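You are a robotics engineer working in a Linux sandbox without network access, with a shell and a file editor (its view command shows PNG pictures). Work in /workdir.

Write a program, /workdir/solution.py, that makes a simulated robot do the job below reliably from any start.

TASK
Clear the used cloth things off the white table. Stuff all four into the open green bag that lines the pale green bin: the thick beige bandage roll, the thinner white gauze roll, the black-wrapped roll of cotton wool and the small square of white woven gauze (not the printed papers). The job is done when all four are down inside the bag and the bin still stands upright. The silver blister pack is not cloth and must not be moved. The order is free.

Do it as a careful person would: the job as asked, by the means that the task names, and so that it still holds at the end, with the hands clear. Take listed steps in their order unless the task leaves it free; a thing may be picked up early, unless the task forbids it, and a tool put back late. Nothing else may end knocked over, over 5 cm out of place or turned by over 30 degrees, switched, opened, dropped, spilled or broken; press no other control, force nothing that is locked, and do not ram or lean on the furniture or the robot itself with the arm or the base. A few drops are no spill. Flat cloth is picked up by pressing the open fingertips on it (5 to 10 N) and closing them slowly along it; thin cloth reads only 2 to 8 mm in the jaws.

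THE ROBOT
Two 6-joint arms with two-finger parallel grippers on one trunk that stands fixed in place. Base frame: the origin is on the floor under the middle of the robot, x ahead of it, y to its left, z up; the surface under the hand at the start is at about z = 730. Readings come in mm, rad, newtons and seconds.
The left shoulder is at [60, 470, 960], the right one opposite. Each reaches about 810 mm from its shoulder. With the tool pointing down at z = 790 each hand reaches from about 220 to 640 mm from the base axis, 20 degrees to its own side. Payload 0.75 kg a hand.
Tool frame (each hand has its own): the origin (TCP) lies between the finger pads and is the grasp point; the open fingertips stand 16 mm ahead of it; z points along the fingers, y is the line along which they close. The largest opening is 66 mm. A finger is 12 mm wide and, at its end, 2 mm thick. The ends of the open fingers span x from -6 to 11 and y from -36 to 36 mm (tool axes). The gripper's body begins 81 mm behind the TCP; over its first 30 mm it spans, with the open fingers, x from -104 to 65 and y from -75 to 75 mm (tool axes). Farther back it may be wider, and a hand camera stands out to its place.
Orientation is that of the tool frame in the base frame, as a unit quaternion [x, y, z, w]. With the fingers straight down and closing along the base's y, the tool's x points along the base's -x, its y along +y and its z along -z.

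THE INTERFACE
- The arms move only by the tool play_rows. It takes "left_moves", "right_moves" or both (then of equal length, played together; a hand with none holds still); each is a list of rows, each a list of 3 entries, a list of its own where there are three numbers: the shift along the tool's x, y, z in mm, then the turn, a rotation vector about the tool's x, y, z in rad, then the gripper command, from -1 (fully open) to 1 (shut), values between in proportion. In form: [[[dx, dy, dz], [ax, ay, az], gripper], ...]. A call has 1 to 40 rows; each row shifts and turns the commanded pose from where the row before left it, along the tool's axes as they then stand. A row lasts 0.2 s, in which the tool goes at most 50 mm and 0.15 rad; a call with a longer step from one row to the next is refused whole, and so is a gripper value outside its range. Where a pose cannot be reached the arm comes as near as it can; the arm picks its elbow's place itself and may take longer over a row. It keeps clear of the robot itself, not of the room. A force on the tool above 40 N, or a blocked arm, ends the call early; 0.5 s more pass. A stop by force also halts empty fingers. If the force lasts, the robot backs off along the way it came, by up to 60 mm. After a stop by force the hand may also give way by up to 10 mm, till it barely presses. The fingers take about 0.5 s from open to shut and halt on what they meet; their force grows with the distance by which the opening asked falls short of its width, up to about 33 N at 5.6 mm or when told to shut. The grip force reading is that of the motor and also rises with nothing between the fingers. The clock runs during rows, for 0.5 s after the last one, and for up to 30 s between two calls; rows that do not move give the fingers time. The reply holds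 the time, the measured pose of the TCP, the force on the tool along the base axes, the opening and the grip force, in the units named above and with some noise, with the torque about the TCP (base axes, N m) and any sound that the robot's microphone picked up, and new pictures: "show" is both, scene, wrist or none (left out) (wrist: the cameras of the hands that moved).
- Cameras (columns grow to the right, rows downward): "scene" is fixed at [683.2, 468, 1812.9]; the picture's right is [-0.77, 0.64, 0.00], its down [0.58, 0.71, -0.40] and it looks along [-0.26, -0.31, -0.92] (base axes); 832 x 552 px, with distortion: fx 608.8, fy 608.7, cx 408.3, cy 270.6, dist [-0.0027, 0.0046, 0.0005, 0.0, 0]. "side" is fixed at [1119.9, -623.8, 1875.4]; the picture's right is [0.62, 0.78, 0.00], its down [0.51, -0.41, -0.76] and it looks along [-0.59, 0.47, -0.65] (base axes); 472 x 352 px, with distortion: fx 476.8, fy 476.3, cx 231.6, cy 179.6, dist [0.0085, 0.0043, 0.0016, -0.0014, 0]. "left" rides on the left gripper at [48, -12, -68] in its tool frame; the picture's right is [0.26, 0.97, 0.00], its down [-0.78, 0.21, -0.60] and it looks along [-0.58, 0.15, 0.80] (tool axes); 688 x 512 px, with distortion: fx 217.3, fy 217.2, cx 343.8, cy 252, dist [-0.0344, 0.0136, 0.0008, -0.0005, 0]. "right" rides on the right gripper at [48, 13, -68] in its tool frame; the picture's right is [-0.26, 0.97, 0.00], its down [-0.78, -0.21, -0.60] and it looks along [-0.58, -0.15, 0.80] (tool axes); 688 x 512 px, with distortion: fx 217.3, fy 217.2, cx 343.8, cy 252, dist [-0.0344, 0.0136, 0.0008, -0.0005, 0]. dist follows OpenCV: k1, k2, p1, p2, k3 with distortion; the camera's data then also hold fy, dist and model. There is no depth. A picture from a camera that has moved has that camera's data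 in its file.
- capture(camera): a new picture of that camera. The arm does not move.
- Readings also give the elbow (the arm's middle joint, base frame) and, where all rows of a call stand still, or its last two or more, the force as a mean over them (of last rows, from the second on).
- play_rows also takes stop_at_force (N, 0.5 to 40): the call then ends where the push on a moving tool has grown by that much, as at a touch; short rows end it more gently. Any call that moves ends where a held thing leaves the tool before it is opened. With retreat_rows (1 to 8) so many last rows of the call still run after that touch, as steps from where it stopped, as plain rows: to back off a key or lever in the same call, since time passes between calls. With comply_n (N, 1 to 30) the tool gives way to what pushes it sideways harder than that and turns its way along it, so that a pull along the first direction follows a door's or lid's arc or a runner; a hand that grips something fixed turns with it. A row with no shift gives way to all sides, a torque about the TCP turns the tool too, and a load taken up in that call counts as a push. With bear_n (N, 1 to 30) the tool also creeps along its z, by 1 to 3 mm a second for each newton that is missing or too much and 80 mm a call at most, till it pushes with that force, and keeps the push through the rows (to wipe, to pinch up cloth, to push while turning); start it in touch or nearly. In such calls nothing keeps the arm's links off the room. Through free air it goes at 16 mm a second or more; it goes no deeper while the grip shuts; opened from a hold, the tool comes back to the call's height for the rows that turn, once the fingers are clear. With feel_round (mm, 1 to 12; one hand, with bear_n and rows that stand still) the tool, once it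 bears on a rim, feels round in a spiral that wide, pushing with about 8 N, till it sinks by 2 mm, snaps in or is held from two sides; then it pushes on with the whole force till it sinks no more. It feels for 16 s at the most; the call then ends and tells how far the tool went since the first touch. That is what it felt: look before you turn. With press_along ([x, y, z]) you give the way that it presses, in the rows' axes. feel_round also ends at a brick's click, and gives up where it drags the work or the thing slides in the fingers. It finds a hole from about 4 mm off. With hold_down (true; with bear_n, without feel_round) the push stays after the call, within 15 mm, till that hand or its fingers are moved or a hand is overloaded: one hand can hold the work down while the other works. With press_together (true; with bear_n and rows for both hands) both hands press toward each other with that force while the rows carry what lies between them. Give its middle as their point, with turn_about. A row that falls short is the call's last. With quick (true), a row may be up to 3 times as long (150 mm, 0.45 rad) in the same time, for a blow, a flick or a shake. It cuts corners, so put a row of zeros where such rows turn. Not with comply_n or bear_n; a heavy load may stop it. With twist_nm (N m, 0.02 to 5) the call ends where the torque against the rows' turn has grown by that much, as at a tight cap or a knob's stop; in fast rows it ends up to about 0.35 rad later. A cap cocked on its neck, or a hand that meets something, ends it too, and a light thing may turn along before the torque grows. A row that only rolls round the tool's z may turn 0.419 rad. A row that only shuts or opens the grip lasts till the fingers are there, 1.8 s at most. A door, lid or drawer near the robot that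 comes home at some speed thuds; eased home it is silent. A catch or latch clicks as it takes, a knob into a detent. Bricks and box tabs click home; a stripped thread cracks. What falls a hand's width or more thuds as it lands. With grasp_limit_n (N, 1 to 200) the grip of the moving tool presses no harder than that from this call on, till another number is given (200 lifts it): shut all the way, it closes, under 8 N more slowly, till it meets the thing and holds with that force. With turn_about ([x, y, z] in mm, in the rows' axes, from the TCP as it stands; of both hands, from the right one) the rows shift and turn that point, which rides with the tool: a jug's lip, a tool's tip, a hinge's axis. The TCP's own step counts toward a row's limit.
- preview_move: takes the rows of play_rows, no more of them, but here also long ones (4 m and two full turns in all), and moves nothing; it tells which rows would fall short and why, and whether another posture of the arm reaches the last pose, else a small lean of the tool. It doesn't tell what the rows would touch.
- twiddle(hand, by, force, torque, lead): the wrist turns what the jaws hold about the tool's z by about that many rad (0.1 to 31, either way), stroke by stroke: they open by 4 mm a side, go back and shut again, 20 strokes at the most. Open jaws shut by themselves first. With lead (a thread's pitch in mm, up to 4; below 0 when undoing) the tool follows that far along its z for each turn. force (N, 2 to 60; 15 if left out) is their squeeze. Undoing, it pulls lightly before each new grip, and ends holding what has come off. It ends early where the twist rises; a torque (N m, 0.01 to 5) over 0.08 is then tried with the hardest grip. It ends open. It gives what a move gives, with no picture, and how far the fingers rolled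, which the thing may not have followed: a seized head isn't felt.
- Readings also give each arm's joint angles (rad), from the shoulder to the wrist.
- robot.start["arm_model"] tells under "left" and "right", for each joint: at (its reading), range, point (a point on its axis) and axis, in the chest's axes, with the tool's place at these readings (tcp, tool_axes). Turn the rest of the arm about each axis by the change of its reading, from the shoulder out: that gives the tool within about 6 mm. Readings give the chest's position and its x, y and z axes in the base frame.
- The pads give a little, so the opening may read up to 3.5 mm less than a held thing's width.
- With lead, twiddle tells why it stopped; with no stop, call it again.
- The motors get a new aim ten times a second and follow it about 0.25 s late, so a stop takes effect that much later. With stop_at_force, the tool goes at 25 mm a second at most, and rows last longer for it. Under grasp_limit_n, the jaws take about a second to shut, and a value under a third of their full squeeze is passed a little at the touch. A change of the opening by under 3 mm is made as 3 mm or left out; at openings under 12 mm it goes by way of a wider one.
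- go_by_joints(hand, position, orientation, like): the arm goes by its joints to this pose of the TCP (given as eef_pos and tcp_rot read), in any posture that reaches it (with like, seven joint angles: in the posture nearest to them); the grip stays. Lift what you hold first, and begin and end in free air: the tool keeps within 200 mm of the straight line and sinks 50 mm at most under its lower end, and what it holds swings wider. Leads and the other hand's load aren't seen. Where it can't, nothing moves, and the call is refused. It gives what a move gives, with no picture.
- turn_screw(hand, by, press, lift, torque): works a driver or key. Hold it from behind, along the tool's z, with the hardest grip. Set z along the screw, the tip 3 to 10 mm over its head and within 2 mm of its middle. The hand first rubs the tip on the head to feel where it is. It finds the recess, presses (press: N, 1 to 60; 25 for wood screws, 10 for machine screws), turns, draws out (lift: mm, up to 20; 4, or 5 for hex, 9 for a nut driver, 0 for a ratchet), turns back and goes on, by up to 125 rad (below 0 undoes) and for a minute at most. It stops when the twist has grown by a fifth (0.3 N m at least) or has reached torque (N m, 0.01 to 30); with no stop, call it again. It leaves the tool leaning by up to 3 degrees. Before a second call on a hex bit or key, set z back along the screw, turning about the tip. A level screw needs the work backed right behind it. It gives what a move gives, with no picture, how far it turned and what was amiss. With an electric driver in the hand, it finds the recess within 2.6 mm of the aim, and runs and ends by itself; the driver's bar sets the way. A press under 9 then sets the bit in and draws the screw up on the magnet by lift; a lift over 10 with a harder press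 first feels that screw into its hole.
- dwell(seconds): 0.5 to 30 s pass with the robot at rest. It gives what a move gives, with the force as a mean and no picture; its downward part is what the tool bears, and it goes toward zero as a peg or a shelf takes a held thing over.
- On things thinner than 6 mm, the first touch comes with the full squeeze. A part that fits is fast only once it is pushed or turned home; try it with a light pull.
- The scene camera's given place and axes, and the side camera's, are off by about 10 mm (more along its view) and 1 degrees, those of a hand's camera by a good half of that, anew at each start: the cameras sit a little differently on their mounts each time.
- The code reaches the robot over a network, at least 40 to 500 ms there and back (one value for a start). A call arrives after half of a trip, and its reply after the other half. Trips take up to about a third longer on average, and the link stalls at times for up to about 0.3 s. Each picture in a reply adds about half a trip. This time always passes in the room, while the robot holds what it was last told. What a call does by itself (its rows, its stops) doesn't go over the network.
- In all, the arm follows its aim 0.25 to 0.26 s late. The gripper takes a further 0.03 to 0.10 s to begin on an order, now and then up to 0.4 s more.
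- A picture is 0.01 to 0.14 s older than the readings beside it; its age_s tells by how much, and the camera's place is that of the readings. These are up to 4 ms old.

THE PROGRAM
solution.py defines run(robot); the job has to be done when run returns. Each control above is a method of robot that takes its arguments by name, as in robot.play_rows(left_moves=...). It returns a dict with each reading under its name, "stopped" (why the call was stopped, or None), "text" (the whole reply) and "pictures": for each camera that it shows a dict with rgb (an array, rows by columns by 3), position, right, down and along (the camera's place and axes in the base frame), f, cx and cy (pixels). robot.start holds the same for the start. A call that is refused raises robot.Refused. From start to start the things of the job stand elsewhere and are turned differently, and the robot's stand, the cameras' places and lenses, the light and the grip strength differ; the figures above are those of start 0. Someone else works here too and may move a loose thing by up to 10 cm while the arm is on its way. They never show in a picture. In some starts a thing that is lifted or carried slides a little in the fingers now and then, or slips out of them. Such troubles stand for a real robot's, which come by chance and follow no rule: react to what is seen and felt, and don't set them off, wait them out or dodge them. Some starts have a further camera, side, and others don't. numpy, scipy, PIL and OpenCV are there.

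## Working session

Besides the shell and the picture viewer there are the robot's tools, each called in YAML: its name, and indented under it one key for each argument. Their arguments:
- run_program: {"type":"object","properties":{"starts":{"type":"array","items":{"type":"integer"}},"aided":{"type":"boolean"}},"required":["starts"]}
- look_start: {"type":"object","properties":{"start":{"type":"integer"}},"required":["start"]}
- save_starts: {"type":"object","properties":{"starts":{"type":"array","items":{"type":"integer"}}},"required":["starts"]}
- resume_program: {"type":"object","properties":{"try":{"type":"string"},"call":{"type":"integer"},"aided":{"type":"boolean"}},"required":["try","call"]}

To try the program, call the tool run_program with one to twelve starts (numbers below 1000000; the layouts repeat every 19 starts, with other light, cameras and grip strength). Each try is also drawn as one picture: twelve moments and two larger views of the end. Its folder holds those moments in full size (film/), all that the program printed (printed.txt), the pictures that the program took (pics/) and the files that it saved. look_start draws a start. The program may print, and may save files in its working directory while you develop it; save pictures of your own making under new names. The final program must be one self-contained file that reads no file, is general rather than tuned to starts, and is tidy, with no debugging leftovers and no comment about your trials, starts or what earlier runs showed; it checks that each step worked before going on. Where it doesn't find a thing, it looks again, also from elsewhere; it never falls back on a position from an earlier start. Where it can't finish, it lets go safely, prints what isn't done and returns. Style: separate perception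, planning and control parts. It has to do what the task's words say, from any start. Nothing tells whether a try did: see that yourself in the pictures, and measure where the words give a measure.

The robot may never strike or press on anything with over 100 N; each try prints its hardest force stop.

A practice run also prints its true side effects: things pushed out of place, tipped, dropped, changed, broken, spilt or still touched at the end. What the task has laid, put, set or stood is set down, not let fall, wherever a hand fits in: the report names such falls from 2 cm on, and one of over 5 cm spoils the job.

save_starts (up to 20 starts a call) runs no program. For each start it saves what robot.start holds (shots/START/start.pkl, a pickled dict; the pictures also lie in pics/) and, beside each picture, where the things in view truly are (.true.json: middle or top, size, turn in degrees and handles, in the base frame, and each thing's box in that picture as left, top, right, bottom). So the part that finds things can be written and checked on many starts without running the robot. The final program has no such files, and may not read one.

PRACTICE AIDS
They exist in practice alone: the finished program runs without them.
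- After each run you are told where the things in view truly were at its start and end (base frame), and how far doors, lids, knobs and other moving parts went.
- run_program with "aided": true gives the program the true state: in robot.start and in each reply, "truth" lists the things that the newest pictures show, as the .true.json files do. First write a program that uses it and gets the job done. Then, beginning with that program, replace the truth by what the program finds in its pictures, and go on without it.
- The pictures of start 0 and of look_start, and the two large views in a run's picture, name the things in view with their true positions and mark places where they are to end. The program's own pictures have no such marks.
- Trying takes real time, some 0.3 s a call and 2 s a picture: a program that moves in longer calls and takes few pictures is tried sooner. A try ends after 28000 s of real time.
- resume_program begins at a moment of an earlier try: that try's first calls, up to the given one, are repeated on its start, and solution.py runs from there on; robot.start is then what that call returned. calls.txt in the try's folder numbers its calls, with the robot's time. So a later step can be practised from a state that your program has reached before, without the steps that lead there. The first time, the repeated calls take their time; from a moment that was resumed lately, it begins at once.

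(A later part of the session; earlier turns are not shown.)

```bash
cd /workdir && ls && wc -l src/*.py dev.py && cat src/1_geometry.py src/2_calib.py
```

```text
build.py
dev.py
ed.py
grid.py
kin.py
lib.py
mont.py
p1.py
p2.py
pics
reg.py
runs
shots
solution.py
src
start0
summ.py
t1.py
t10.py
t11.py
t12.py
t13.py
t2.py
t3.py
t4.py
t5.py
t6.py
t7.py
t8.py
t9.py
tr.sh
util.py
v
vv.py
  269 src/1_geometry.py
  365 src/2_calib.py
  112 src/4_find.py
  242 src/6_plan.py
  141 src/7_control.py
  232 src/8_task.py
   69 dev.py
 1430 total
"""Clear three cloth rolls and a gauze square off a table into a lined bin.

Lengths are in mm, angles in rad, places in the base frame.  The parts:

  Geometry    the arms' kinematics and the shapes of the things
  Perception  calibrates cameras and arms on the table, finds the bin and the things
  Planning    grasps, places of release and paths that keep clear of the bin
  Control     moves a hand along a path and works its fingers
  Task        picks and stows one thing after another, and checks each step
"""
from dataclasses import dataclass
from itertools import product

import cv2
import numpy as np
from scipy import optimize, sparse
from scipy.sparse.csgraph import dijkstra
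from scipy.spatial.transform import Rotation, Slerp

# ======================================================================== Geometry

HANDS = ("left", "right")
TABLE_Z = 730.0
UP = np.array([0.0, 0.0, 1.0])
FULL_OPENING = 66.0
TIP_AHEAD = 16.0


def rotation(vector):
    return Rotation.from_rotvec(vector).as_matrix()


def rotation_vector(matrix):
    return Rotation.from_matrix(matrix).as_rotvec()


def turn(axis, angle):
    """Rotation matrices about the x (0), y (1) or z (2) axis, for one angle or an array of them."""
    cos, sin = np.cos(angle), np.sin(angle)
    i, j = (axis + 1) % 3, (axis + 2) % 3
    matrix = np.zeros(np.shape(angle) + (3, 3))
    matrix[..., axis, axis] = 1
    matrix[..., i, i], matrix[..., j, j] = cos, cos
    matrix[..., i, j], matrix[..., j, i] = -sin, sin
    return matrix


def heading(angle):
    return turn(2, angle)[..., 0]


def unit(vectors):
    return vectors / np.linalg.norm(vectors, axis=-1, keepdims=True)


def downward(azimuth, lean=0.0, twist=0.0):
    """Tool axes: fingers down, leaning towards an azimuth, then twisted about themselves."""
    return turn(2, azimuth) @ turn(1, np.pi - lean) @ turn(2, twist)


def placed(points, origin, axes):
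    """Points of a moving frame in the base frame, for one pose or an array of them."""
    return origin[..., None, :] + points @ np.swapaxes(axes, -1, -2)


def grid(*axes):
    """Every combination of the given values, one to a row."""
    return np.array(list(product(*axes)), float)


def shortfall(value, wanted):
    """Zero where a value is as large as wanted, growing to one where it is nil."""
    return np.maximum(1 - value / wanted, 0)**2


def minimise(cost, low, high, first=1500, brood=300, rounds=8):
    """Evolutionary search within bounds; `cost` rates an array of rows.  Gives the best row and its cost."""
    random = np.random.default_rng(0)
    low, high = np.asarray(low, float), np.asarray(high, float)
    rows = random.uniform(low, high, (first, len(low)))
    costs = cost(rows)
    for spread, kept in zip(np.geomspace(0.15, 0.01, rounds), np.geomspace(40, 4, rounds)):
        best = np.argsort(costs)[:int(kept)]
        young = rows[random.choice(best, brood)] + random.normal(size=(brood, len(low))) * spread * (high - low)
        young = young.clip(low, high)
        rows, costs = np.vstack([rows[best], young]), np.append(costs[best], cost(young))
    return rows[np.argmin(costs)], costs.min()


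class Chain:
    """Kinematics of one arm.  Its angles: waist, shoulder, elbow, forearm roll, wrist pitch, twist.

    A posture holds the true angles, which differ from the readings by `offsets`.
    """

    UPPER_ARM = np.array([59.55, 0.0, 300.0])
    FOREARM = 300.0
    WRIST_TO_TCP = 199.7
    LOWEST = np.array([-1.9, -1.2, 0.36, -1.9, 0.25, -2.8])
    HIGHEST = np.array([1.9, 1.17, 2.7, 1.9, 2.1, 2.8])

    def __init__(self, hand, start):
        self.hand = hand
        model = start["arm_model"][hand]
        self.shoulder = np.add(start["chest position"], model["point"][1])
        side = np.sign(model["axis"][0][2])
        self.signs = np.array([side, 1, 1, side, 1, side])
        self.offsets = np.zeros(6)

    def angles(self, reading):
        return np.delete(reading[f"{self.hand}_joint angles"], 2) * self.signs

    def azimuth(self, point):
        return np.arctan2(point[1] - self.shoulder[1], point[0] - self.shoulder[0])

    def links(self, angles):
        """Elbow, TCP and the tool's axes, for one posture or an array of them."""
        q = np.moveaxis(angles, -1, 0)
        upper = turn(2, q[0]) @ turn(1, q[1])
        fore = upper @ turn(1, q[2])
        axes = fore @ turn(2, q[3]) @ turn(1, q[4]) @ turn(2, q[5])
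        elbow = self.shoulder + upper @ self.UPPER_ARM
        return elbow, elbow + self.FOREARM * fore[..., 2] + self.WRIST_TO_TCP * axes[..., 2], axes

    def tool(self, angles):
        return self.links(angles)[1:]

    def solve(self, tcp, axes):
        """The elbow-up postures for these tool poses; beyond reach, the elbow comes out overstretched."""
        wrist = tcp - self.WRIST_TO_TCP * axes[..., 2] - self.shoulder
        upper, crook = np.linalg.norm(self.UPPER_ARM), np.arctan2(self.UPPER_ARM[0], self.UPPER_ARM[2])
        span = np.linalg.norm(wrist, axis=-1)
        cosine = (span**2 - upper**2 - self.FOREARM**2) / (2 * upper * self.FOREARM)
        bend = np.arccos(np.clip(cosine, -1, 1)) - np.maximum(cosine - 1, 0)
        waist = np.arctan2(wrist[..., 1], wrist[..., 0])
        shoulder = (np.arccos(wrist[..., 2] / span) - crook
                    - np.arctan2(self.FOREARM * np.sin(bend), upper + self.FOREARM * np.cos(bend)))
        elbow = bend + crook
        rest = np.swapaxes(turn(2, waist) @ turn(1, shoulder + elbow), -1, -2) @ axes
        return np.stack([waist, shoulder, elbow, np.arctan2(rest[..., 1, 2], rest[..., 0, 2]),
                         np.arccos(np.clip(rest[..., 2, 2], -1, 1)),
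                         np.arctan2(rest[..., 2, 1], -rest[..., 2, 0])], -1)

    def margin(self, postures):
        """How far postures keep off the joints' ends, the stretched elbow and the straight wrist."""
        readings = postures - self.offsets
        return np.minimum(readings - self.LOWEST, self.HIGHEST - readings).min(-1)


def box_points(x, y, z, spacing=38.0):
    """Points all over the faces of a box with these ranges."""
    points = grid(*(np.linspace(*span, int(np.ceil(np.ptp(span) / spacing)) + 1) for span in (x, y, z)))
    return points[((points == points.min(0)) | (points == points.max(0))).any(1)]


FINGER_POINTS = np.concatenate([np.linspace(tip, root, 4) * (1, side, 1) for side in (-1, 1) for tip, root in (
    ((-6, 36, TIP_AHEAD), (-22, 60, -60)), ((11, 36, TIP_AHEAD), (26, 60, -60)))])
JAW_POINTS = grid((-8, 12), (-33, 33), (-40, -25, -10, 3, TIP_AHEAD))
HAND_POINTS = np.vstack([
    box_points((-25, 30), (-75, 75), (-108, -70)),                                      # the fingers' rail
    box_points((-108, -55), (-27, 27), (-138, -88)),                                    # the block on its back
    [(x, y, z) for x, z in ((57, -62), (67, -80), (55, -95)) for y in (-25, 25)]])      # the camera
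LINK_RADII = np.concatenate([np.full(4, 42.0), np.full(9, 30.0), np.full(3, 36.0)])


def arm_points(chain, postures):
    """Points on the fingers and on the hand, and the middles of balls of LINK_RADII along the links."""
    elbow, tcp, axes = chain.links(postures)
    wrist, palm = (tcp - back * axes[..., 2] for back in (chain.WRIST_TO_TCP, 135))
    links = [a + share * (b - a) for a, b, count in ((chain.shoulder, elbow, 4), (elbow, wrist, 10), (wrist, palm, 2))
             for share in np.linspace(0, 1, count + 1)[1:]]
    return placed(FINGER_POINTS, tcp, axes), placed(HAND_POINTS, tcp, axes), np.stack(links, -2)


@dataclass(frozen=True)
class Kind:
    name: str
    colour: str
    length: float
    width: float
    flat: bool = False

    @property
    def radius(self):
        return 1.0 if self.flat else self.width / 2


GAUZE = Kind("gauze roll", "pale", 70, 28)
SQUARE = Kind("gauze square", "pale", 70, 70, flat=True)
FOLDED = Kind("gauze square", "pale", 68, 44, flat=True)
BANDAGE = Kind("bandage roll", "brown", 77, 41)
COTTON = Kind("cotton wool roll", "black", 86, 33)
KINDS = GAUZE, SQUARE, FOLDED, BANDAGE, COTTON


@dataclass
class Thing:
    """A thing that lies on the table, with the heading of its long side."""

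    kind: Kind
    place: np.ndarray
    yaw: float
    score: float = 0.0

    @property
    def centre(self):
        return np.append(self.place, TABLE_Z + self.kind.radius)

    def spine(self):
        return self.centre + np.outer(np.linspace(-0.45, 0.45, 5) * self.kind.length, heading(self.yaw))

    def distance(self, points):
        along, across, up = np.moveaxis((points - self.centre) @ turn(2, self.yaw), -1, 0)
        return np.maximum(np.abs(along) - self.kind.length / 2, np.hypot(across, up) - self.kind.radius)


def rounded_box_distance(x, y, half_x, half_y, corner):
    x, y = np.abs(x) - half_x + corner, np.abs(y) - half_y + corner
    return np.hypot(np.maximum(x, 0), np.maximum(y, 0)) + np.minimum(np.maximum(x, y), 0) - corner


@dataclass
class Bin:
    """The tapering square bin; its handle hangs towards `yaw`, under the bag's loose skirt."""

    place: np.ndarray
    yaw: float

    FLOOR_Z, HEM_Z, PIVOT_Z, RIM_Z = TABLE_Z + np.array([6, 120, 222, 262])
    FOOT_HALF, RIM_HALF, SKIRT_HALF, CORNER = 93.0, 117.0, 132.0, 33.0
    HANDLE_REACH, HANDLE_SLOPE = 183.0, 0.383
    SKIRT_GIVE, FRINGE = 15.0, 3.0

    def _local(self, points):
        x, y = points[..., 0] - self.place[0], points[..., 1] - self.place[1]
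        cos, sin = np.cos(self.yaw), np.sin(self.yaw)
        return cos * x + sin * y, np.abs(cos * y - sin * x), points[..., 2]

    def _wall(self, x, y, z):
        half = np.interp(z, (TABLE_Z, self.RIM_Z), (self.FOOT_HALF, self.RIM_HALF))
        return rounded_box_distance(x, y, half, half, self.CORNER)

    def _skirt(self, x, y, z):
        drop = np.interp(z, (self.HEM_Z + 35, self.RIM_Z), (1, 0))
        half = self.RIM_HALF + drop * (self.SKIRT_HALF - self.RIM_HALF)
        bulge = drop * (self.HANDLE_REACH + 5 - self.SKIRT_HALF) / 2
        return rounded_box_distance(x - bulge, y, half + bulge, half, self.CORNER + 25 * drop)

    def _handle(self, x, y, z):
        return np.max([-x, x - self.HANDLE_REACH - 6, y - self.RIM_HALF - 4, 0.735 * x + 0.678 * y - 171,
                       0.93 * np.abs(z - self.PIVOT_Z + self.HANDLE_SLOPE * x) - 9], 0)

    def beside(self, points):
        """Level distance from the outside of the bin or, above its hem, of the skirt."""
        local = self._local(points)
        return np.where(local[2] < self.HEM_Z, self._wall(*local), self._skirt(*local))

    def inside(self, points):
        """Distance from the bag's walls, positive within them."""
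        local = self._local(points)
        return -self._wall(*local) - np.interp(local[2], (TABLE_Z, self.RIM_Z), (4, 8))

    def distance(self, points):
        """Distance from whatever of the bin does not give way."""
        local = self._local(points)
        skirt = np.maximum(self._skirt(*local), self.HEM_Z - local[2]) + self.SKIRT_GIVE
        block = np.min([self._wall(*local), skirt, self._handle(*local)], 0)
        return np.max([block, local[2] - self.RIM_Z, self.inside(points)], 0)


# ======================================================================== Perception

class TableGrid:
    """Square cells over a part of the table; rows run along x and columns along y."""

    def __init__(self, low, high, cell=1.0):
        self.low, self.cell = np.asarray(low, float), cell
        self.xy = np.stack(np.meshgrid(np.arange(low[0], high[0], cell), np.arange(low[1], high[1], cell),
                                       indexing="ij"), -1)

    def points(self, height):
        return np.dstack([self.xy, np.full(self.xy.shape[:2], height)])

    def place(self, pixels):
        return self.low + np.asarray(pixels, float)[..., ::-1] * self.cell


class View:
    """A picture with its lens and the best known pose of its camera."""

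    def __init__(self, camera, picture):
        self.camera = camera
        self.rgb = np.ascontiguousarray(picture["rgb"], np.uint8)
        self.focal = np.array([picture["f"], picture.get("fy", picture["f"])])
        self.centre = np.array([picture["cx"], picture["cy"]])
        self.distortion = np.array(picture.get("dist", np.zeros(5)), float)
        self.position = np.array(picture["position"], float)
        self.axes = Rotation.from_matrix(np.array([picture[k] for k in ("right", "down", "along")]).T).as_matrix()
        self.given = self.position, self.axes
        self.angles = self.opening = self.colours = None
        self.blocked = np.zeros(self.rgb.shape[:2], bool)

    def project(self, points):
        local = (points - self.position) @ self.axes
        x, y = np.moveaxis(np.clip(local[..., :2] / np.maximum(local[..., 2:], 1e-3), -3, 3), -1, 0)
        k1, k2, p1, p2, k3 = self.distortion
        r2 = x * x + y * y
        gain = 1 + r2 * (k1 + r2 * (k2 + r2 * k3))
        bent = np.stack([x * gain + 2 * p1 * x * y + p2 * (r2 + 2 * x * x),
                         y * gain + 2 * p2 * x * y + p1 * (r2 + 2 * y * y)], -1)
        return bent * self.focal + self.centre

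    def rays(self, pixels):
        """Directions in the camera's own axes."""
        bent = ((np.asarray(pixels, float) - self.centre) / self.focal).reshape(-1, 1, 2)
        flat = cv2.undistortPointsIter(bent, np.eye(3), self.distortion, None, None, (3, 30, 1e-8))[:, 0]
        return np.column_stack([flat, np.ones(len(flat))])

    def at_height(self, rays, height):
        ways = rays @ self.axes.T
        return self.position + ways * (height - self.position[2]) / ways[:, 2:]

    def sample(self, image, points):
        """An image's values at a 2-D array of points, and whether each point is in view."""
        pixels = self.project(points).astype(np.float32)
        column, row = pixels[..., 0], pixels[..., 1]
        free = np.uint8(~self.blocked)
        free[:2] = free[-2:] = free[:, :2] = free[:, -2:] = 0
        return (cv2.remap(image, column, row, cv2.INTER_LINEAR, borderMode=cv2.BORDER_REPLICATE),
                cv2.remap(free, column, row, cv2.INTER_NEAREST) > 0)

    def colour_at(self, colour, points):
        """A colour's share at points on the table, and each point's weight: nil if hidden, more if near."""
        values, seen = self.sample(np.dstack([getattr(self.colours, colour), self.colours.bag]), points)
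        sharpness = np.minimum(self.focal[0] / np.linalg.norm(points - self.position, axis=-1), 1.5)
        return values[..., 0], sharpness * (seen & (values[..., 1] < 0.5))

    def block_arm(self, chain, posture):
        """Marks the pixels that an arm may cover."""
< truncated lines 383-412 >
... = self._table_tint(samples[seen], known_tint) if seen.any() else known_tint
        white, in_light, by_shade = self.tint
        shade = np.clip(white - tones[..., :1], 0, 0.7)
        light = np.exp(tones[..., 0] - white)
        warm, green = np.moveaxis(np.float32(tones[..., 1:] - in_light - shade * by_shade), -1, 0)
        self.pale = (ramp(warm, 0.016, 0.038) * ramp(warm, 0.2, 0.13) * ramp(green - 0.3 * warm, 0.025, 0.01)
                     * ramp(light, 0.25, 0.42))
        self.brown = ramp(warm, 0.13, 0.2) * ramp(np.abs(green - 0.3 * warm), 0.09, 0.05) * ramp(light, 0.95, 0.75)
        self.black = ramp(light, 0.42, 0.28) * ramp(warm, 0.13, 0.06)
        self.green = ramp(green - 0.4 * np.maximum(warm, 0), 0.012, 0.04) * ramp(light, 0.12, 0.22)
        self.bag = cv2.dilate(np.float32(cv2.GaussianBlur(self.green, (0, 0), 2) > 0.7), np.ones((5, 5)))

    @staticmethod
    def _table_tint(samples, known):
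        """The table's lightness, its tint in the light, and how shade changes that."""
        if known is None:
            samples = samples[samples[:, 0] > np.percentile(samples[:, 0], 85) - 0.9]
            samples = samples[samples[:, 2] < np.percentile(samples[:, 2], 15) + 0.035]
        else:
            samples = samples[(samples[:, 0] > known[0] - 1) & (np.abs(samples[:, 2] - known[1][1]) < 0.02)]
            if len(samples) < 1500:
                return known
        white = float(np.percentile(samples[:, 0], 70))
        shade = np.column_stack([np.ones(len(samples)), np.clip(white - samples[:, 0], 0, 0.7)])
        tint = np.vstack([np.median(samples[:, 1:], 0), (0, 0)])
        for tolerance in (0.03, 0.02, 0.012, 0.012):
            weights = 1 / (1 + ((samples[:, 1:] - shade @ tint)**2).sum(1) / tolerance**2)**2
            weighted = shade.T * weights
            tint = np.linalg.solve(weighted @ shade + np.diag([0, 0.002 * weights.sum()]), weighted @ samples[:, 1:])
        return white, tint[0], tint[1]


class Landmarks:
    """Marks on the table and on the bag's floor in one view, described as seen from straight above."""

    AREA = TableGrid((260, -650), (950, 650), 1.25)
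    FINDER = cv2.SIFT_create(contrastThreshold=0.012)

    def __init__(self, view):
        self.view = view
        points = self.AREA.points(TABLE_Z)
        top, seen = view.sample(view.brightness(), points)
        seen &= np.linalg.norm(self.AREA.xy - view.position[:2], axis=-1) < 3 * (view.position[2] - TABLE_Z)
        # Black lines belong to the room's floor or to things that stand out of the table's plane.
        usable = cv2.erode(np.uint8(seen), np.ones((7, 7))) & cv2.erode(np.uint8(~seen | (top > 0.3)), np.ones((21, 21)))
        top = np.uint8(np.clip(top * 190, 0, 255))
        found = self.FINDER.detect(top, usable)
        upright = [cv2.KeyPoint(*k.pt, k.size, 0, k.response, k.octave) for k in {k.pt: k for k in found}.values()]
        upright, self.looks = self.FINDER.compute(top, upright)
        self.rays, self.heights = np.zeros((0, 3)), np.zeros(0)
        if upright:
            places = np.column_stack([self.AREA.place([k.pt for k in upright]), np.full(len(upright), TABLE_Z)])
            self.rays = view.rays(view.project(places))
            in_bag = view.sample(cv2.blur(view.colours.green, (9, 9)), places[None])[0][0] > 0.8
            self.heights = np.where(in_bag, Bin.FLOOR_Z, TABLE_Z)

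    def match(self, other, within):
        """Both views' rays to the marks that they show in one level plane, and the marks' heights."""
        if min(len(self.rays), len(other.rays)) < 8:
            return None
        mine, theirs = (side.view.at_height(side.rays, TABLE_Z)[:, :2] for side in (self, other))
        near = np.uint8(np.linalg.norm(mine[:, None] - theirs, axis=-1) < within + 30)
        pairs = np.array([(two[0].queryIdx, two[0].trainIdx)
                          for two in cv2.BFMatcher().knnMatch(self.looks, other.looks, k=2, mask=near)
                          if len(two) == 2 and two[0].distance < min(0.8 * two[1].distance, 260)], int).reshape(-1, 2)
        pairs = pairs[np.linalg.norm(mine[pairs[:, 0]] - theirs[pairs[:, 1]], axis=1) < within]
        if len(pairs) < 8:
            return None
        warp, agree = cv2.estimateAffine2D(mine[pairs[:, 0]], theirs[pairs[:, 1]], ransacReprojThreshold=2 + within / 40)
        if warp is None or agree.sum() < 7 or np.abs(warp[:, :2] - np.eye(2)).max() > 0.04 + within / 800:
            return None
        pairs = pairs[agree.ravel() > 0]
        pairs = pairs[np.unique(np.linspace(0, len(pairs) - 1, 50).astype(int))]
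        return self.rays[pairs[:, 0]], other.rays[pairs[:, 1]], self.heights[pairs[:, 0]]


def finger_mask(brightness):
    """The dark shapes that rise from the foot of a hand camera's picture."""
    dark = cv2.morphologyEx(np.uint8(brightness < 0.42), cv2.MORPH_OPEN, np.ones((3, 3)))
    dark[:150] = 0
    _, labels = cv2.connectedComponents(dark)
    return np.isin(labels, np.setdiff1d(labels[-40], 0))


def fingertip_pixels(brightness, expected):
    """The leading corners of the two open fingers, searched for round their expected pixels."""
    rows, columns = np.nonzero(finger_mask(brightness))
    corners = []
    for (column, row), inward in zip(expected, (1, -1)):
        near = np.hypot(columns - column, rows - row) < 60
        if not near.any():
            return None
        best = np.argmax(inward * columns[near] - 1.3 * rows[near])
        corner = np.float32([[columns[near][best], rows[near][best]]])
        corners.append(cv2.cornerSubPix(np.clip(brightness, 0.25, 0.6), corner, (5, 5), (-1, -1), (3, 30, 0.01))[0])
    return np.array(corners) if np.abs(np.array(corners) - expected).max() < 50 else None


class Calibration:
    """Finds where the cameras and the hands truly are by making all pictures agree on the table.

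    Unknowns, in blocks of six: each fixed camera's pose, each arm's joint offsets, each hand
    camera's seat on its mount, and the play that is left over in each picture from a hand.
    """

    FIXED_SPREAD = np.array([10, 10, 14, 0.015, 0.015, 0.015])
    JOINT_SPREAD = np.radians([1.5, 1.5, 2, 3, 4, 4])
    MOUNT_SPREAD = np.array([5, 5, 6, 0.01, 0.01, 0.01])
    PLAY_SPREAD = np.array([1.6, 1.6, 1.6, 0.006, 0.006, 0.006])
    TIP_CORNERS = np.array([[5.0, -33.0, TIP_AHEAD], [5.0, 33.0, TIP_AHEAD]])

    def __init__(self, chains):
        self.chains = chains
        self.values, self.spreads = {}, {}
        self.mounts, self.open_views, self.tip_rays = {}, {hand: [] for hand in HANDS}, {}
        self.marks, self.anchors, self.matches, self.tints = [], [], {}, {}
        for hand in HANDS:
            self._declare(("joints", hand), self.JOINT_SPREAD)
            self._declare(("mount", hand), self.MOUNT_SPREAD)

    def _declare(self, key, spread):
        self.values.setdefault(key, np.zeros(6))
        self.spreads[key] = spread

    def views(self, reading, anchor=False):
        """Posed views of a reading's pictures, which also refine the calibration."""
        views = [self._view(camera, reading) for camera in reading["pictures"]]
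        tolerance = (20 if self.anchors else 40) if anchor else 4
        for view in views:
            self._add(view, anchor)
        self._solve(tolerance)
        return views

    def _view(self, camera, reading):
        view = View(camera, reading["pictures"][camera])
        if camera in HANDS:
            view.angles, view.opening = self.chains[camera].angles(reading), reading[f"{camera}_opening"]
            alike = self.open_views[camera] if view.opening > FULL_OPENING - 1.5 else []
            fingers = np.uint8(finger_mask(np.max(alike + [view.brightness()], 0)))
            view.blocked = cv2.dilate(cv2.morphologyEx(fingers, cv2.MORPH_CLOSE, np.ones((21, 21))), np.ones((7, 7))) > 0
            tcp, axes = self.chains[camera].tool(view.angles)
            self.mounts.setdefault(camera, ((view.position - tcp) @ axes, axes.T @ view.axes))
            self._declare(view, self.PLAY_SPREAD)
        else:
            self._declare(camera, self.FIXED_SPREAD)
        view.position, view.axes = self._pose(view, self._unknowns(view))
        for hand, chain in self.chains.items():
            if hand != camera:
                view.block_arm(chain, chain.angles(reading) + chain.offsets)
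        view.colours = Colours(view, self.tints.get(camera))
        self.tints[camera] = view.colours.tint
        return view

    def _add(self, view, anchor):
        """Ties a view to the anchor views and the latest one; an anchor stays for all later views."""
        marks = Landmarks(view)
        for other in self.anchors + [last for last in self.marks[-1:] if last not in self.anchors]:
            rays = marks.match(other, 130 if anchor and other.view.camera != view.camera else 25)
            if rays:
                self.matches[view, other.view] = rays
        self.marks.append(marks)
        if anchor:
            self.anchors.append(marks)
            if view.camera in HANDS and view.opening > FULL_OPENING - 1.5:
                self._find_fingertips(view)

    def _find_fingertips(self, view):
        self.open_views[view.camera].append(view.brightness())
        tcp, axes = self.chains[view.camera].tool(view.angles)
        local = (tcp + self.TIP_CORNERS @ axes.T - view.given[0]) @ view.given[1]
        expected = local[:, :2] / local[:, 2:] * view.focal + view.centre
        pixels = fingertip_pixels(np.max(self.open_views[view.camera], 0), expected)
        if pixels is not None:
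            self.tip_rays[view.camera] = view.rays(pixels)

    @staticmethod
    def _keys(view):
        return [("joints", view.camera), ("mount", view.camera), view] if view.camera in HANDS else [view.camera]

    def _unknowns(self, view):
        return np.concatenate([self.values[key] for key in self._keys(view)])

    def _seat(self, hand, error):
        place, axes = self.mounts[hand]
        return place + error[..., :3], rotation(error[..., 3:]) @ axes

    def _tool(self, view, unknowns):
        tcp, axes = self.chains[view.camera].tool(view.angles + unknowns[..., :6])
        return tcp + unknowns[..., 12:15], rotation(unknowns[..., 15:]) @ axes

    def _pose(self, view, unknowns):
        if view.camera not in HANDS:
            return view.given[0] + unknowns[..., :3], rotation(unknowns[..., 3:]) @ view.given[1]
        tcp, axes = self._tool(view, unknowns)
        place, seat = self._seat(view.camera, unknowns[..., 6:12])
        return tcp + (axes @ place[..., None])[..., 0], axes @ seat

    def true_tool(self, view):
        """Where the hand truly was when it took this view."""
        return self._tool(view, self._unknowns(view))

    def _tip_misfit(self, hand, error):
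        place, axes = self._seat(hand, error)
        local = (self.TIP_CORNERS - place) @ axes
        return (local[:, :2] / local[:, 2:] - self.tip_rays[hand][:, :2]).ravel() / 0.003

    @staticmethod
    def _mark_misfit(positions, ways, focals, heights):
        """How far apart pairs of rays meet their marks' level, in pixels."""
        reach = ways * (heights[:, None] - positions[..., 2:]) / ways[..., 2:]
        ends, pixel_size = positions + reach, np.linalg.norm(reach, axis=-1) / focals
        return (ends[0] - ends[1])[:, :2] / np.hypot(*pixel_size)[:, None]

    def _mark_equations(self, views, tolerance):
        """Weighted misfits of all matched marks, and their slopes by the views' poses."""
        index = np.array([np.concatenate([np.full(len(rays[0]), views.index(pair[side]))
                                          for pair, rays in self.matches.items()]) for side in (0, 1)])
        ways = np.array([np.concatenate([rays[side] @ pair[side].axes.T for pair, rays in self.matches.items()])
                         for side in (0, 1)])
        positions = np.array([view.position for view in views])[index]
        focals = np.array([view.focal[0] for view in views])[index]
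        heights = np.concatenate([match[2] for match in self.matches.values()])
        misfit = self._mark_misfit(positions, ways, focals, heights)
        slopes = np.zeros(misfit.shape + (2, 6))
        for side, k in product((0, 1), range(6)):
            nudged, step = [positions.copy(), ways.copy()], np.eye(3)[k % 3] * 1e-5
            nudged[k // 3][side] += step if k < 3 else np.cross(step, ways[side])
            slopes[:, :, side, k] = (self._mark_misfit(*nudged, focals, heights) - misfit) / 1e-5
        weight = 0.7 / np.sqrt(1 + (misfit**2).sum(1) / tolerance**2)
        columns = np.broadcast_to(6 * index.T[:, None, :, None] + np.arange(6), slopes.shape)
        matrix = sparse.csr_matrix(((slopes * weight[:, None, None, None]).ravel(), columns.ravel(),
                                    np.arange(0, slopes.size + 1, 12)), shape=(misfit.size, 6 * len(views)))
        return matrix, (misfit * weight[:, None]).ravel()

    def _solve(self, tolerance):
        """Gauss-Newton steps that heed ever smaller misfits only, so that false matches drop out."""
        views = [marks.view for marks in self.marks]
        keys = list(dict.fromkeys(key for view in views for key in self._keys(view)))
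        block = {key: np.arange(6 * i, 6 * i + 6) for i, key in enumerate(keys)}
        stiffness = np.concatenate([self.spreads[key] for key in keys])**-2.0
        while tolerance > 0.25:
            normal, gradient = np.diag(stiffness), stiffness * np.concatenate([self.values[key] for key in keys])
            if self.matches:
                by_unknowns = np.zeros((6 * len(views), 6 * len(keys)))
                for i, view in enumerate(views):
                    unknowns = self._unknowns(view)
                    position, axes = self._pose(view, unknowns + 1e-5 * np.eye(len(unknowns)))
                    change = np.hstack([position - view.position, rotation_vector(axes @ view.axes.T)])
                    by_unknowns[6 * i:6 * i + 6, np.concatenate([block[k] for k in self._keys(view)])] = change.T / 1e-5
                slopes, misfit = self._mark_equations(views, max(tolerance, 0.6))
                normal += by_unknowns.T @ ((slopes.T @ slopes) @ by_unknowns)
                gradient += by_unknowns.T @ (slopes.T @ misfit)
            for hand in self.tip_rays:
                error, rows = self.values["mount", hand], block["mount", hand]
                slopes = optimize.approx_fprime(error, lambda e: self._tip_misfit(hand, e), 1e-6)
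                normal[np.ix_(rows, rows)] += slopes.T @ slopes
                gradient[rows] += slopes.T @ self._tip_misfit(hand, error)
            step = np.linalg.solve(normal, gradient)
            for key in keys:
                self.values[key] = self.values[key] - step[block[key]]
            for view in views:
                view.position, view.axes = self._pose(view, self._unknowns(view))
            tolerance *= 0.7
        for hand, chain in self.chains.items():
            chain.offsets = self.values["joints", hand]
```

```bash
cd /workdir && cat src/4_find.py
```

```text
class Outline:
    """Sample points just inside a kind's outline, and in four strips just outside it."""

    def __init__(self, kind):
        self.kind = kind
        wide = kind.width / 2
        lengthwise, crosswise = np.linspace(-1, 1, 7), np.linspace(2.5 - wide, wide - 2.5, 5)
        parts = [grid(lengthwise, crosswise, [-3])]
        parts += [grid(0.9 * lengthwise, side * (wide + np.array([4, 9])), [0]) for side in (-1, 1)]
        parts += [grid([end], crosswise, [4, 9]) for end in (-1, 1)]
        self.lengthwise, self.crosswise, self.beyond = np.vstack(parts).T[..., None]
        self.bulge = np.sqrt(np.maximum(kind.radius**2 - self.crosswise**2, 0))
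        self.parts = np.repeat(np.eye(5), [len(part) for part in parts], 0)

    def points(self, rows, camera):
        """The points for rows of x, y and yaw, where a camera at this position sees the outline."""
        centre = np.column_stack([rows[:, :2], np.full(len(rows), TABLE_Z + self.kind.radius)])[:, None]
        along, sight = heading(rows[:, 2:]), UP if self.kind.flat else camera - centre
        across, long = unit(np.cross(along, sight)), self.kind.length / 2
        # An end face that is in view belongs to the outline, but for the white ones of the cotton wool.
        ahead = (sight * along).sum(-1, keepdims=True)
        face = np.sign(ahead) * (np.abs(ahead) > long) * (self.kind is not COTTON)
        return (centre + self.lengthwise * (long * along + self.beyond * unit(np.cross(sight, across)))
                + self.crosswise * across + self.bulge * (1 - face**2 - face * self.lengthwise) * np.cross(across, along))

    def match(self, rows, views):
        """Near one where the kind's colour fills the outline and ends there; less if much is hidden."""
        filled, seen = 0, 0
        for view in views:
            values, weights = view.colour_at(self.kind.colour, self.points(rows, view.position))
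            filled, seen = filled + values * weights, seen + weights
        doubt = 0.02 * self.parts.sum(0)
        share = (filled @ self.parts + doubt * (0, 0.5, 0.5, 0.5, 0.5)) / (seen @ self.parts + doubt)
        hidden = (seen == 0) @ self.parts[:, 0] / self.parts[:, 0].sum()
        return share[:, 0] - np.sort(share[:, 1:]) @ (0.15, 0.15, 0.4, 0.3) - hidden**2


def find_things(views, kinds, bin_, area, least):
    """The best match of at least `least` for each name, within an area of the table."""
    matches = []
    for kind in kinds:
        points = area.points(TABLE_Z + kind.radius)
        filled, seen = 0, 0.02
        for view in views:
            values, weights = view.colour_at(kind.colour, points)
            filled, seen = filled + values * weights, seen + weights
        share, size = np.float32(filled / seen), np.sqrt(kind.length * kind.width) / area.cell
        blobs = cv2.GaussianBlur(share, (0, 0), size / 4) - cv2.GaussianBlur(share, (0, 0), size / 1.6)
        peaks = (blobs == cv2.dilate(blobs, np.ones((7, 7)))) & (blobs > 0.12) & (bin_.beside(points) > 5)
        outline = Outline(kind)
        for x, y in area.xy[peaks][np.argsort(-blobs[peaks])[:6]]:
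            best, cost = minimise(lambda rows: -outline.match(rows, views), (x - 22, y - 22, -0.3),
                                  (x + 22, y + 22, np.pi + 0.3), first=400, brood=80)
            matches.append(Thing(kind, best[:2], best[2], -cost))
    found = {}
    for thing in sorted(matches, key=lambda match: -match.score):
        taken = any(np.linalg.norm(thing.place - other.place) < 25 for other in found.values())
        if thing.score >= least and not taken:
            found.setdefault(thing.kind.name, thing)
    return found


def find_bin(views, known=None):
    """The bin that best fits the bag's green, and whether it fits well; a `known` one tells the handle's side."""
    area = TableGrid((100, -500), (850, 850), 5.0)
    samples = [view.sample(view.colours.green, area.points(Bin.RIM_Z)) for view in views]
    share = sum(values * seen for values, seen in samples) / (0.3 + sum(seen for _, seen in samples))
    share = cv2.GaussianBlur(np.float32(share), (0, 0), 16)
    place = area.xy.reshape(-1, 2)[np.argmax(share)]

    heights = Bin.RIM_Z - np.array([0, 35, 70, 105, 140, 200, 260])
    slack = np.array([0, 6, 12, 16, 22, 10, 10])[:, None]
    window = TableGrid(place - 270, place + 270, 5.0).points(Bin.RIM_Z)
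    rays, shares = [], []
    for view in views:
        colours = view.colours
        values, seen = view.sample(np.dstack([colours.green, colours.pale + colours.brown + colours.black]), window)
        way = window[seen] - view.position
        rays.append(view.position + way * ((heights - view.position[2]) / (Bin.RIM_Z - view.position[2]))[:, None, None])
        shares.append(values[seen])
    rays, (green, covered) = np.concatenate(rays, 1), np.concatenate(shares).T

    def misfit(pose, softness, every):
        """The rim is stiff, but the skirt may hang anywhere within its slack."""
        beside = Bin(pose[:2], pose[2]).beside(rays[:, ::every]) - Bin.FRINGE
        surely, perhaps = 0.5 - 0.5 * np.tanh([(beside + slack)[:5].min(0), (beside - slack).min(0)] / np.array(softness))
        return green[::every] - np.clip(green[::every], surely - covered[::every], perhaps)

    def fit(poses, softness, every):
        return min((optimize.least_squares(misfit, pose, x_scale=(100, 100, 1), args=(softness, every), xtol=1e-3,
                                           ftol=1e-4) for pose in poses), key=lambda found: found.cost)

    if known:
        best = fit([(*start, known.yaw + swing) for start in (place, known.place) for swing in (-0.3, 0.3)], 8, 5)
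    else:
        best = fit([(*place, yaw) for yaw in np.radians(np.arange(0, 360, 30))], 12, 7)
        best = fit([best.x + (0, 0, yaw) for yaw in np.radians([0, 90, 180, 270])], 5, 3)
    best = fit([best.x], 2.5, 1)
    find_bin.misfit = 2 * best.cost / green.sum()
    return Bin(best.x[:2], best.x[2]), 2 * best.cost < 0.12 * green.sum()


def bag_contents(view, bin_):
    """The area that each of the things' colours covers at the bottom of the bag."""
    floor = TableGrid(bin_.place - 130, bin_.place + 130, 2.0)
    points = floor.points(Bin.FLOOR_Z + 15)
    areas = {}
    for colour in {kind.colour for kind in KINDS}:
        values, seen = view.sample(getattr(view.colours, colour), points)
        areas[colour] = floor.cell**2 * values[seen & (bin_.inside(points) > 0)].sum()
    return areas
```

```bash
cd /workdir && cat src/8_task.py dev.py
```

```text
# ======================================================================== Task

class Job:
    """Picks and stows one thing after another, and keeps what is known of the table."""

    TABLE = TableGrid((200, -400), (800, 700), 4.0)
    WORK_PLACE = np.array([400.0, -10.0])
    PARKED = np.array([0.0, -0.34, 1.59, 0.0, 1.9, 0.0])
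    PLAUSIBLE, LIKELY, CERTAIN = 0.4, 0.55, 0.8
    MOST_SETBACKS = 14

    def __init__(self, robot):
        self.link = Link(robot)
        chains = {hand: Chain(hand, robot.start) for hand in HANDS}
        self.calibration = Calibration(chains)
        self.arms = {hand: Arm(self.link, chain) for hand, chain in chains.items()}
        self.busy = self.arms["left"]
        self.bin = self.hold = None
        self.lying, self.stowed, self.vacated, self.tried = {}, {}, [], []

    @property
    def space(self):
        return Space(self.bin, list(self.lying.values()))

    @property
    def wanted(self):
        return [kind for kind in KINDS if kind.name not in self.stowed]

    # ---- moving and looking

    def travel(self, arm, goal):
        """Takes an arm to a posture, after the other one has made way."""
        if arm is not self.busy:
            self.travel(self.busy, self.PARKED)
            self.busy = arm
        path = self.space.route(arm.chain, arm.posture, goal, self.hold)
        if path is None:
            raise Setback(f"no free way for the {arm.hand} arm")
        arm.follow(path)

    def look_at(self, hand, place, twist=0.0, anchor=False):
        """Views of a place from above by a hand's camera, and by the scene camera at the same time."""
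        arm = self.arms[hand]
        posture = plan_look(arm.chain, self.space, place, twist)
        if posture is None:
            return []
        self.travel(arm, posture)
        return self.calibration.views(arm.photograph("wrist" if anchor else "both"), anchor)

    def survey(self):
        """Calibrates on a few views of the bin and of the table, and finds the bin and the things."""
        views = self.calibration.views(self.link.reading, anchor=True)
        self.bin, _ = find_bin(views)
        for place, twist in ((self.bin.place, 0.4), (self.WORK_PLACE, -0.6), (self.WORK_PLACE, 0.2)):
            views += self.look_at("left", place, twist, anchor=True)
        self.locate_bin(views)
        self.lying = find_things(views, KINDS, self.bin, self.TABLE, self.LIKELY)

    def locate_bin(self, views):
        """Finds the bin in these views or, failing that, with further ones."""
        for shift in ((0, 0), (-60, 80), (60, -80), None):
            self.bin, sure = find_bin(views)
            if sure:
                return
            if shift:
                views = views[-2:] + self.look_at("left", self.bin.place + shift)
        raise Setback("the bin is not to be made out")

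    def search(self):
        """Looks over the table from ever more sides, until all that is not yet stowed is found."""
        views = []
        for hand, place in (("left", self.WORK_PLACE), ("left", self.bin.place + (-110, 200)),
                            ("left", self.bin.place + (200, -130)), ("right", self.WORK_PLACE + (60, 60)),
                            ("right", self.WORK_PLACE + (40, -230))):
            views += self.look_at(hand, place)
            self.lying = find_things(views, self.wanted, self.bin, self.TABLE, self.LIKELY)
            if all(kind.name in self.lying for kind in self.wanted):
                break

    def look_closely(self, arm, thing, within):
        """The thing as the hand's camera now sees it, which has to be within this distance of where it was."""
        name, alike = thing.kind.name, [kind for kind in self.wanted if kind.colour == thing.kind.colour]
        views = self.calibration.views(arm.photograph("wrist"))
        found = find_things(views, alike, self.bin, TableGrid(thing.place - 100, thing.place + 100, 4.0), self.PLAUSIBLE)
        if name not in found or np.linalg.norm(found[name].place - thing.place) > within:
            raise Setback(f"the {name} is not where it was")
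        self.lying[name] = found[name]
        return found[name]

    # ---- picking

    def choose(self):
        """The easiest thing, with its arm.  Only the left arm reaches the bin; the right one passes things over."""
        options = []
        for thing, arm in product(self.lying.values(), self.arms.values()):
            passing = arm.hand == "right"
            if passing and (not self.free_spots(thing) or options and min(option[0] for option in options) < 2.5):
                continue
            grasp = plan_grasp(arm.chain, self.space, thing)
            if grasp:
                options.append((grasp.cost + 2.5 * passing + self.tried.count((thing.kind.name, arm.hand)), arm, thing, grasp))
        if not options:
            raise Setback("no way to get at the " + " or the ".join(self.lying))
        return min(options, key=lambda option: option[0])[1:]

    def free_spots(self, thing):
        return [spot for spot in self.vacated if np.linalg.norm(spot - thing.place) > 40
                and all(np.linalg.norm(spot - other.place) > 80 for other in self.lying.values() if other is not thing)]

    def line_up(self, arm, thing, grasp):
        """Brings the hand over a thing, again and again if need be, until a close look confirms the grasp."""
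        for _ in range(4):
            self.travel(arm, grasp.entry(arm.chain))
            thing = self.look_closely(arm, thing, 35)
            grasp = plan_grasp(arm.chain, self.space, thing, near=arm.posture)
            if grasp is None:
                break
            if arm.is_near(grasp.at(1), grasp.axes):
                return thing, grasp
        raise Setback(f"the {arm.hand} hand cannot get at the {thing.kind.name}")

    def pick(self):
        arm, thing, grasp = self.choose()
        self.tried.append((thing.kind.name, arm.hand))
        thing, grasp = self.line_up(arm, thing, grasp)
        if thing.kind.flat:
            arm.open(np.interp(thing.kind.width, (44, 70), (56, 46)))
        try:
            arm.slide(grasp, (1, 0.5))
            self.look_closely(arm, thing, 14)
            if thing.kind.flat:
                arm.descend(grasp, (0.35, 0.22, 0.1))
                arm.pinch()
            else:
                arm.descend(grasp, (0.35, 0.22, 0.1, 0.03, 0))
                arm.grasp()
            if not arm.holding:
                raise Setback(f"the fingers missed the {thing.kind.name}")
            del self.lying[thing.kind.name]
            self.hold = Hold(arm.hand, thing, grasp)
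        finally:
            if not self.hold:
                arm.open()
            arm.slide(grasp, (0.5, 1))
        self.check_hold()
        self.vacated.append(thing.place)

    def check_hold(self):
        if not self.arms[self.hold.hand].holding:
            raise Setback(f"the {self.hold.thing.kind.name} has slipped out")

    # ---- putting down

    def lower_and_let_go(self, arm, stroke, stages):
        """Lowers the held thing until it is at the stroke's end or meets something, and leaves it there."""
        try:
            arm.slide(stroke, stages)
            self.check_hold()
            arm.set_down(stroke.tcp[2])
            arm.open()
            self.hold = None
        finally:
            arm.slide(stroke, (*stages[::-1][:2], 1))

    def pass_over(self):
        """Lays the right hand's thing down where the left hand can get at it."""
        arm, thing = self.arms["right"], self.hold.thing
        stroke = plan_set_down(arm.chain, self.space, self.hold, self.free_spots(thing) or [thing.place]) or self.hold.grasp
        self.travel(arm, stroke.entry(arm.chain))
        self.lower_and_let_go(arm, stroke, (0.5, 0.2))
        self.lying = {}

    def stow(self):
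        arm, name = self.arms["left"], self.hold.thing.kind.name
        for _ in range(3):
            release = plan_release(arm.chain, self.space, self.hold, self.stowed.values())
            if release is None:
                break
            self.travel(arm, release.entry(arm.chain))
            self.check_hold()
            views = self.calibration.views(arm.photograph("both"))
            seen, sure = find_bin(views, self.bin)
            if sure and np.linalg.norm(seen.place - self.bin.place) < 10 and abs(seen.yaw - self.bin.yaw) < 0.1:
                self.stowed[name] = release.tcp
                self.lower_and_let_go(arm, release, (1, 0.8, 0.5, 0.23))
                bag_contents(self.calibration.views(arm.photograph("wrist"))[0], self.bin)
                return
            self.locate_bin(views)
        raise Setback("no way into the bag")

    # ---- the whole

    def recover(self):
        """Takes stock after a setback: a lost thing is looked for anew, with all the others."""
        if self.hold and self.arms[self.hold.hand].holding:
            self.stowed.pop(self.hold.thing.kind.name, None)
            return
        self.hold, self.lying = None, {}
        self.busy.open()

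    def step(self):
        """Does the next thing; False when nothing more is to be found on the table."""
        if self.hold:
            self.stow() if self.hold.hand == "left" else self.pass_over()
        elif self.lying:
            self.pick()
        else:
            self.search()
            return bool(self.lying)
        return True

    def work(self):
        self.survey()
        setbacks = 0
        while setbacks < self.MOST_SETBACKS:
            try:
                if not self.step():
                    break
            except Setback as setback:
                print(f"Setback: {setback}.")
                setbacks += 1
                self.recover()
        self.travel(self.busy, self.PARKED)


def run(robot):
    job = Job(robot)
    job.work()
    missing = sorted({kind.name for kind in job.wanted})
    print("Not done: " + ", ".join(missing) + " not in the bag." if missing else "All four things are in the bag.")
import pickle,time
np.set_printoptions(suppress=True,precision=1,linewidth=200)
TN={'gauze square':'gauze swab','gauze roll':'gauze bandage','bandage roll':'crepe bandage','cotton wool roll':'cotton wool roll'}
_run=run
def run(robot):
    F=open('trace.txt','w');S={'views':[],'T':{t['name']:t for t in robot.start.get('truth',[])}};J=[]
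    def P(*a): print('%6.1f'%J[0].link.reading['clock'],*a,file=F,flush=True)
    def wrap(cls,name,after,before=None):
        f=getattr(cls,name) if not isinstance(cls,dict) else cls[name]
        def g(*a,**k):
            if before: before(*a,**k)
            try: r=f(*a,**k)
            except Setback as e:
                if name in('step','follow'): P('  !!',name,e)
                raise
            if after: after(r,*a,**k)
            return r
        g.__dict__=f.__dict__
        if isinstance(cls,dict): cls[name]=g
        else: setattr(cls,name,g)
    def tr(n): 
        t=S['T'].get(TN.get(n,n));return None if t is None else np.array(t['centre'])
    wrap(Job,'__init__',lambda r,j,rb:J.append(j))
    def played(r,l,h,rows,show='none',**k):
        for t in l.reading.get('truth',[]) or []: S['T'][t['name']]=t
        for ln in l.reading['text'].split('\n'):
            if 'sound' in ln or 'heard' in ln: P('  ##',ln)
        if r: P('  ## stop',r,np.array(l.reading[h+'_eef_pos']),np.array(l.reading[h+'_ft_force']),l.reading[h+'_opening'])
    wrap(Link,'play',played)
    def fol(r,a,q,step=30,**k):
        p,R=a.chain.tool(q[-1]);P('   mv',a.hand[0],a.pose[0],'err',a.pose[0]-p,'%.1f'%np.degrees(np.linalg.norm(rotation_vector(R.T@a.pose[1]))),'F',np.array(a.link.reading[a.hand+'_ft_force']),'op',a.opening)
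    wrap(Arm,'follow',fol)
    def vw(r,c,reading,anchor=False):
        S['views'].append((reading['clock'],r,dict(S['T'])))
        P('  views',len(S['views'])-1,[(v.camera,sum(len(m[0]) for k,m in c.matches.items() if v in k)) for v in r],[c.values[v][:3] for v in r if v in c.values])
    wrap(Calibration,'views',vw)
    def ft(r,*a):
        P('  found',' | '.join('%s%s %s %.0f s%.2f e%s'%(n[:7],'F'*(x.kind is FOLDED),x.place,np.degrees(x.yaw),x.score,None if tr(n) is None else x.place-tr(n)[:2]) for n,x in r.items()))
    wrap(globals(),'find_things',ft)
    def fb(r,*a):
        t=S['T'].get('waste bin');r=r[0]
        P('  bin',r and (r.place,round(np.degrees(r.yaw)%360)),'%.3f'%find_bin.misfit,r and t and (r.place-t['centre'][:2],round((np.degrees(r.yaw)-t['yaw']+180)%360-180)))
    wrap(globals(),'find_bin',fb)
    wrap(Job,'choose',lambda r,j:P('PICK',r[0].hand,r[1].kind.name,'cost %.1f'%r[2].cost))
    def lu(r,j,arm,*a):
        x,k=r;q=arm.chain.solve(k.tcp,k.axes);S['x']=x;S['k']=k;S['before']=tr(x.kind.name)
        P('  lined',k.tcp,'cost %.1f lean %.0f tilt %.0f clear %.0f'%(k.cost,np.degrees(np.arccos(-k.axes[2,2])),np.degrees(np.arcsin(k.axes[2,1])),j.space.bin_clearance(arm.chain,q)))
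    wrap(Job,'line_up',lu)
    def gr(r,a):
        if S['T']: J[0].link.reading=J[0].link.reading;S['views'].append((0,[View(a.hand,a.photograph('wrist')['pictures'][a.hand])],{}))
        b=tr(S['x'].kind.name)
        P('GRIP op',a.opening,'off',(a.pose[0]-S['k'].tcp),'shifted',None if b is None or S['before'] is None else b-S['before'])
    wrap(Arm,'grasp',gr);wrap(Arm,'pinch',gr)
    wrap(globals(),'plan_release',lambda r,c,sp,h,u:P('STOW',r and (r.tcp,round(r.cost,1),round(float(sp.bin_clearance(c,c.solve(r.tcp,r.axes),h))))))
    wrap(Arm,'set_down',lambda r,a,h:P('SET',a.pose[0],'F',np.array(a.link.reading[a.hand+'_ft_force'])))
    wrap(globals(),'bag_contents',lambda r,*a:P('BAG',{k:int(v) for k,v in sorted(r.items())}))
    wrap(Job,'search',None,lambda j:P('SEARCH'));wrap(Job,'pass_over',None,lambda j:P('PASS'));wrap(Job,'step',None)
    try:
        _run(robot);j=J[0];V=[]
        P('EXTRA');bag_contents(j.look_at('left',j.bin.place)[-1],j.bin)
        for hand, place in (("left", j.WORK_PLACE), ("left", j.bin.place + (-110, 200)),("left", j.bin.place + (200, -130)), ("right", j.WORK_PLACE + (60, 60)),("right", j.WORK_PLACE + (40, -230))):
            V+=j.look_at(hand,place);find_things(V,KINDS,j.bin,j.TABLE,.25)
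        j.travel(j.busy,j.PARKED)
    finally:
        P('END cpu %.0f'%time.process_time(),{h:np.degrees(a.chain.offsets) for h,a in J[0].arms.items()})
        for _,vs,_ in S['views']:
            for v in vs:
                v.tint=v.colours and v.colours.tint;v.colours=None;v.rgb=cv2.imencode('.png',v.rgb)[1];v.blocked=cv2.imencode('.png',np.uint8(v.blocked))[1]
        pickle.dump([(t,[v.__dict__ for v in vs],T) for t,vs,T in S['views']],open('views.pkl','wb'))
```

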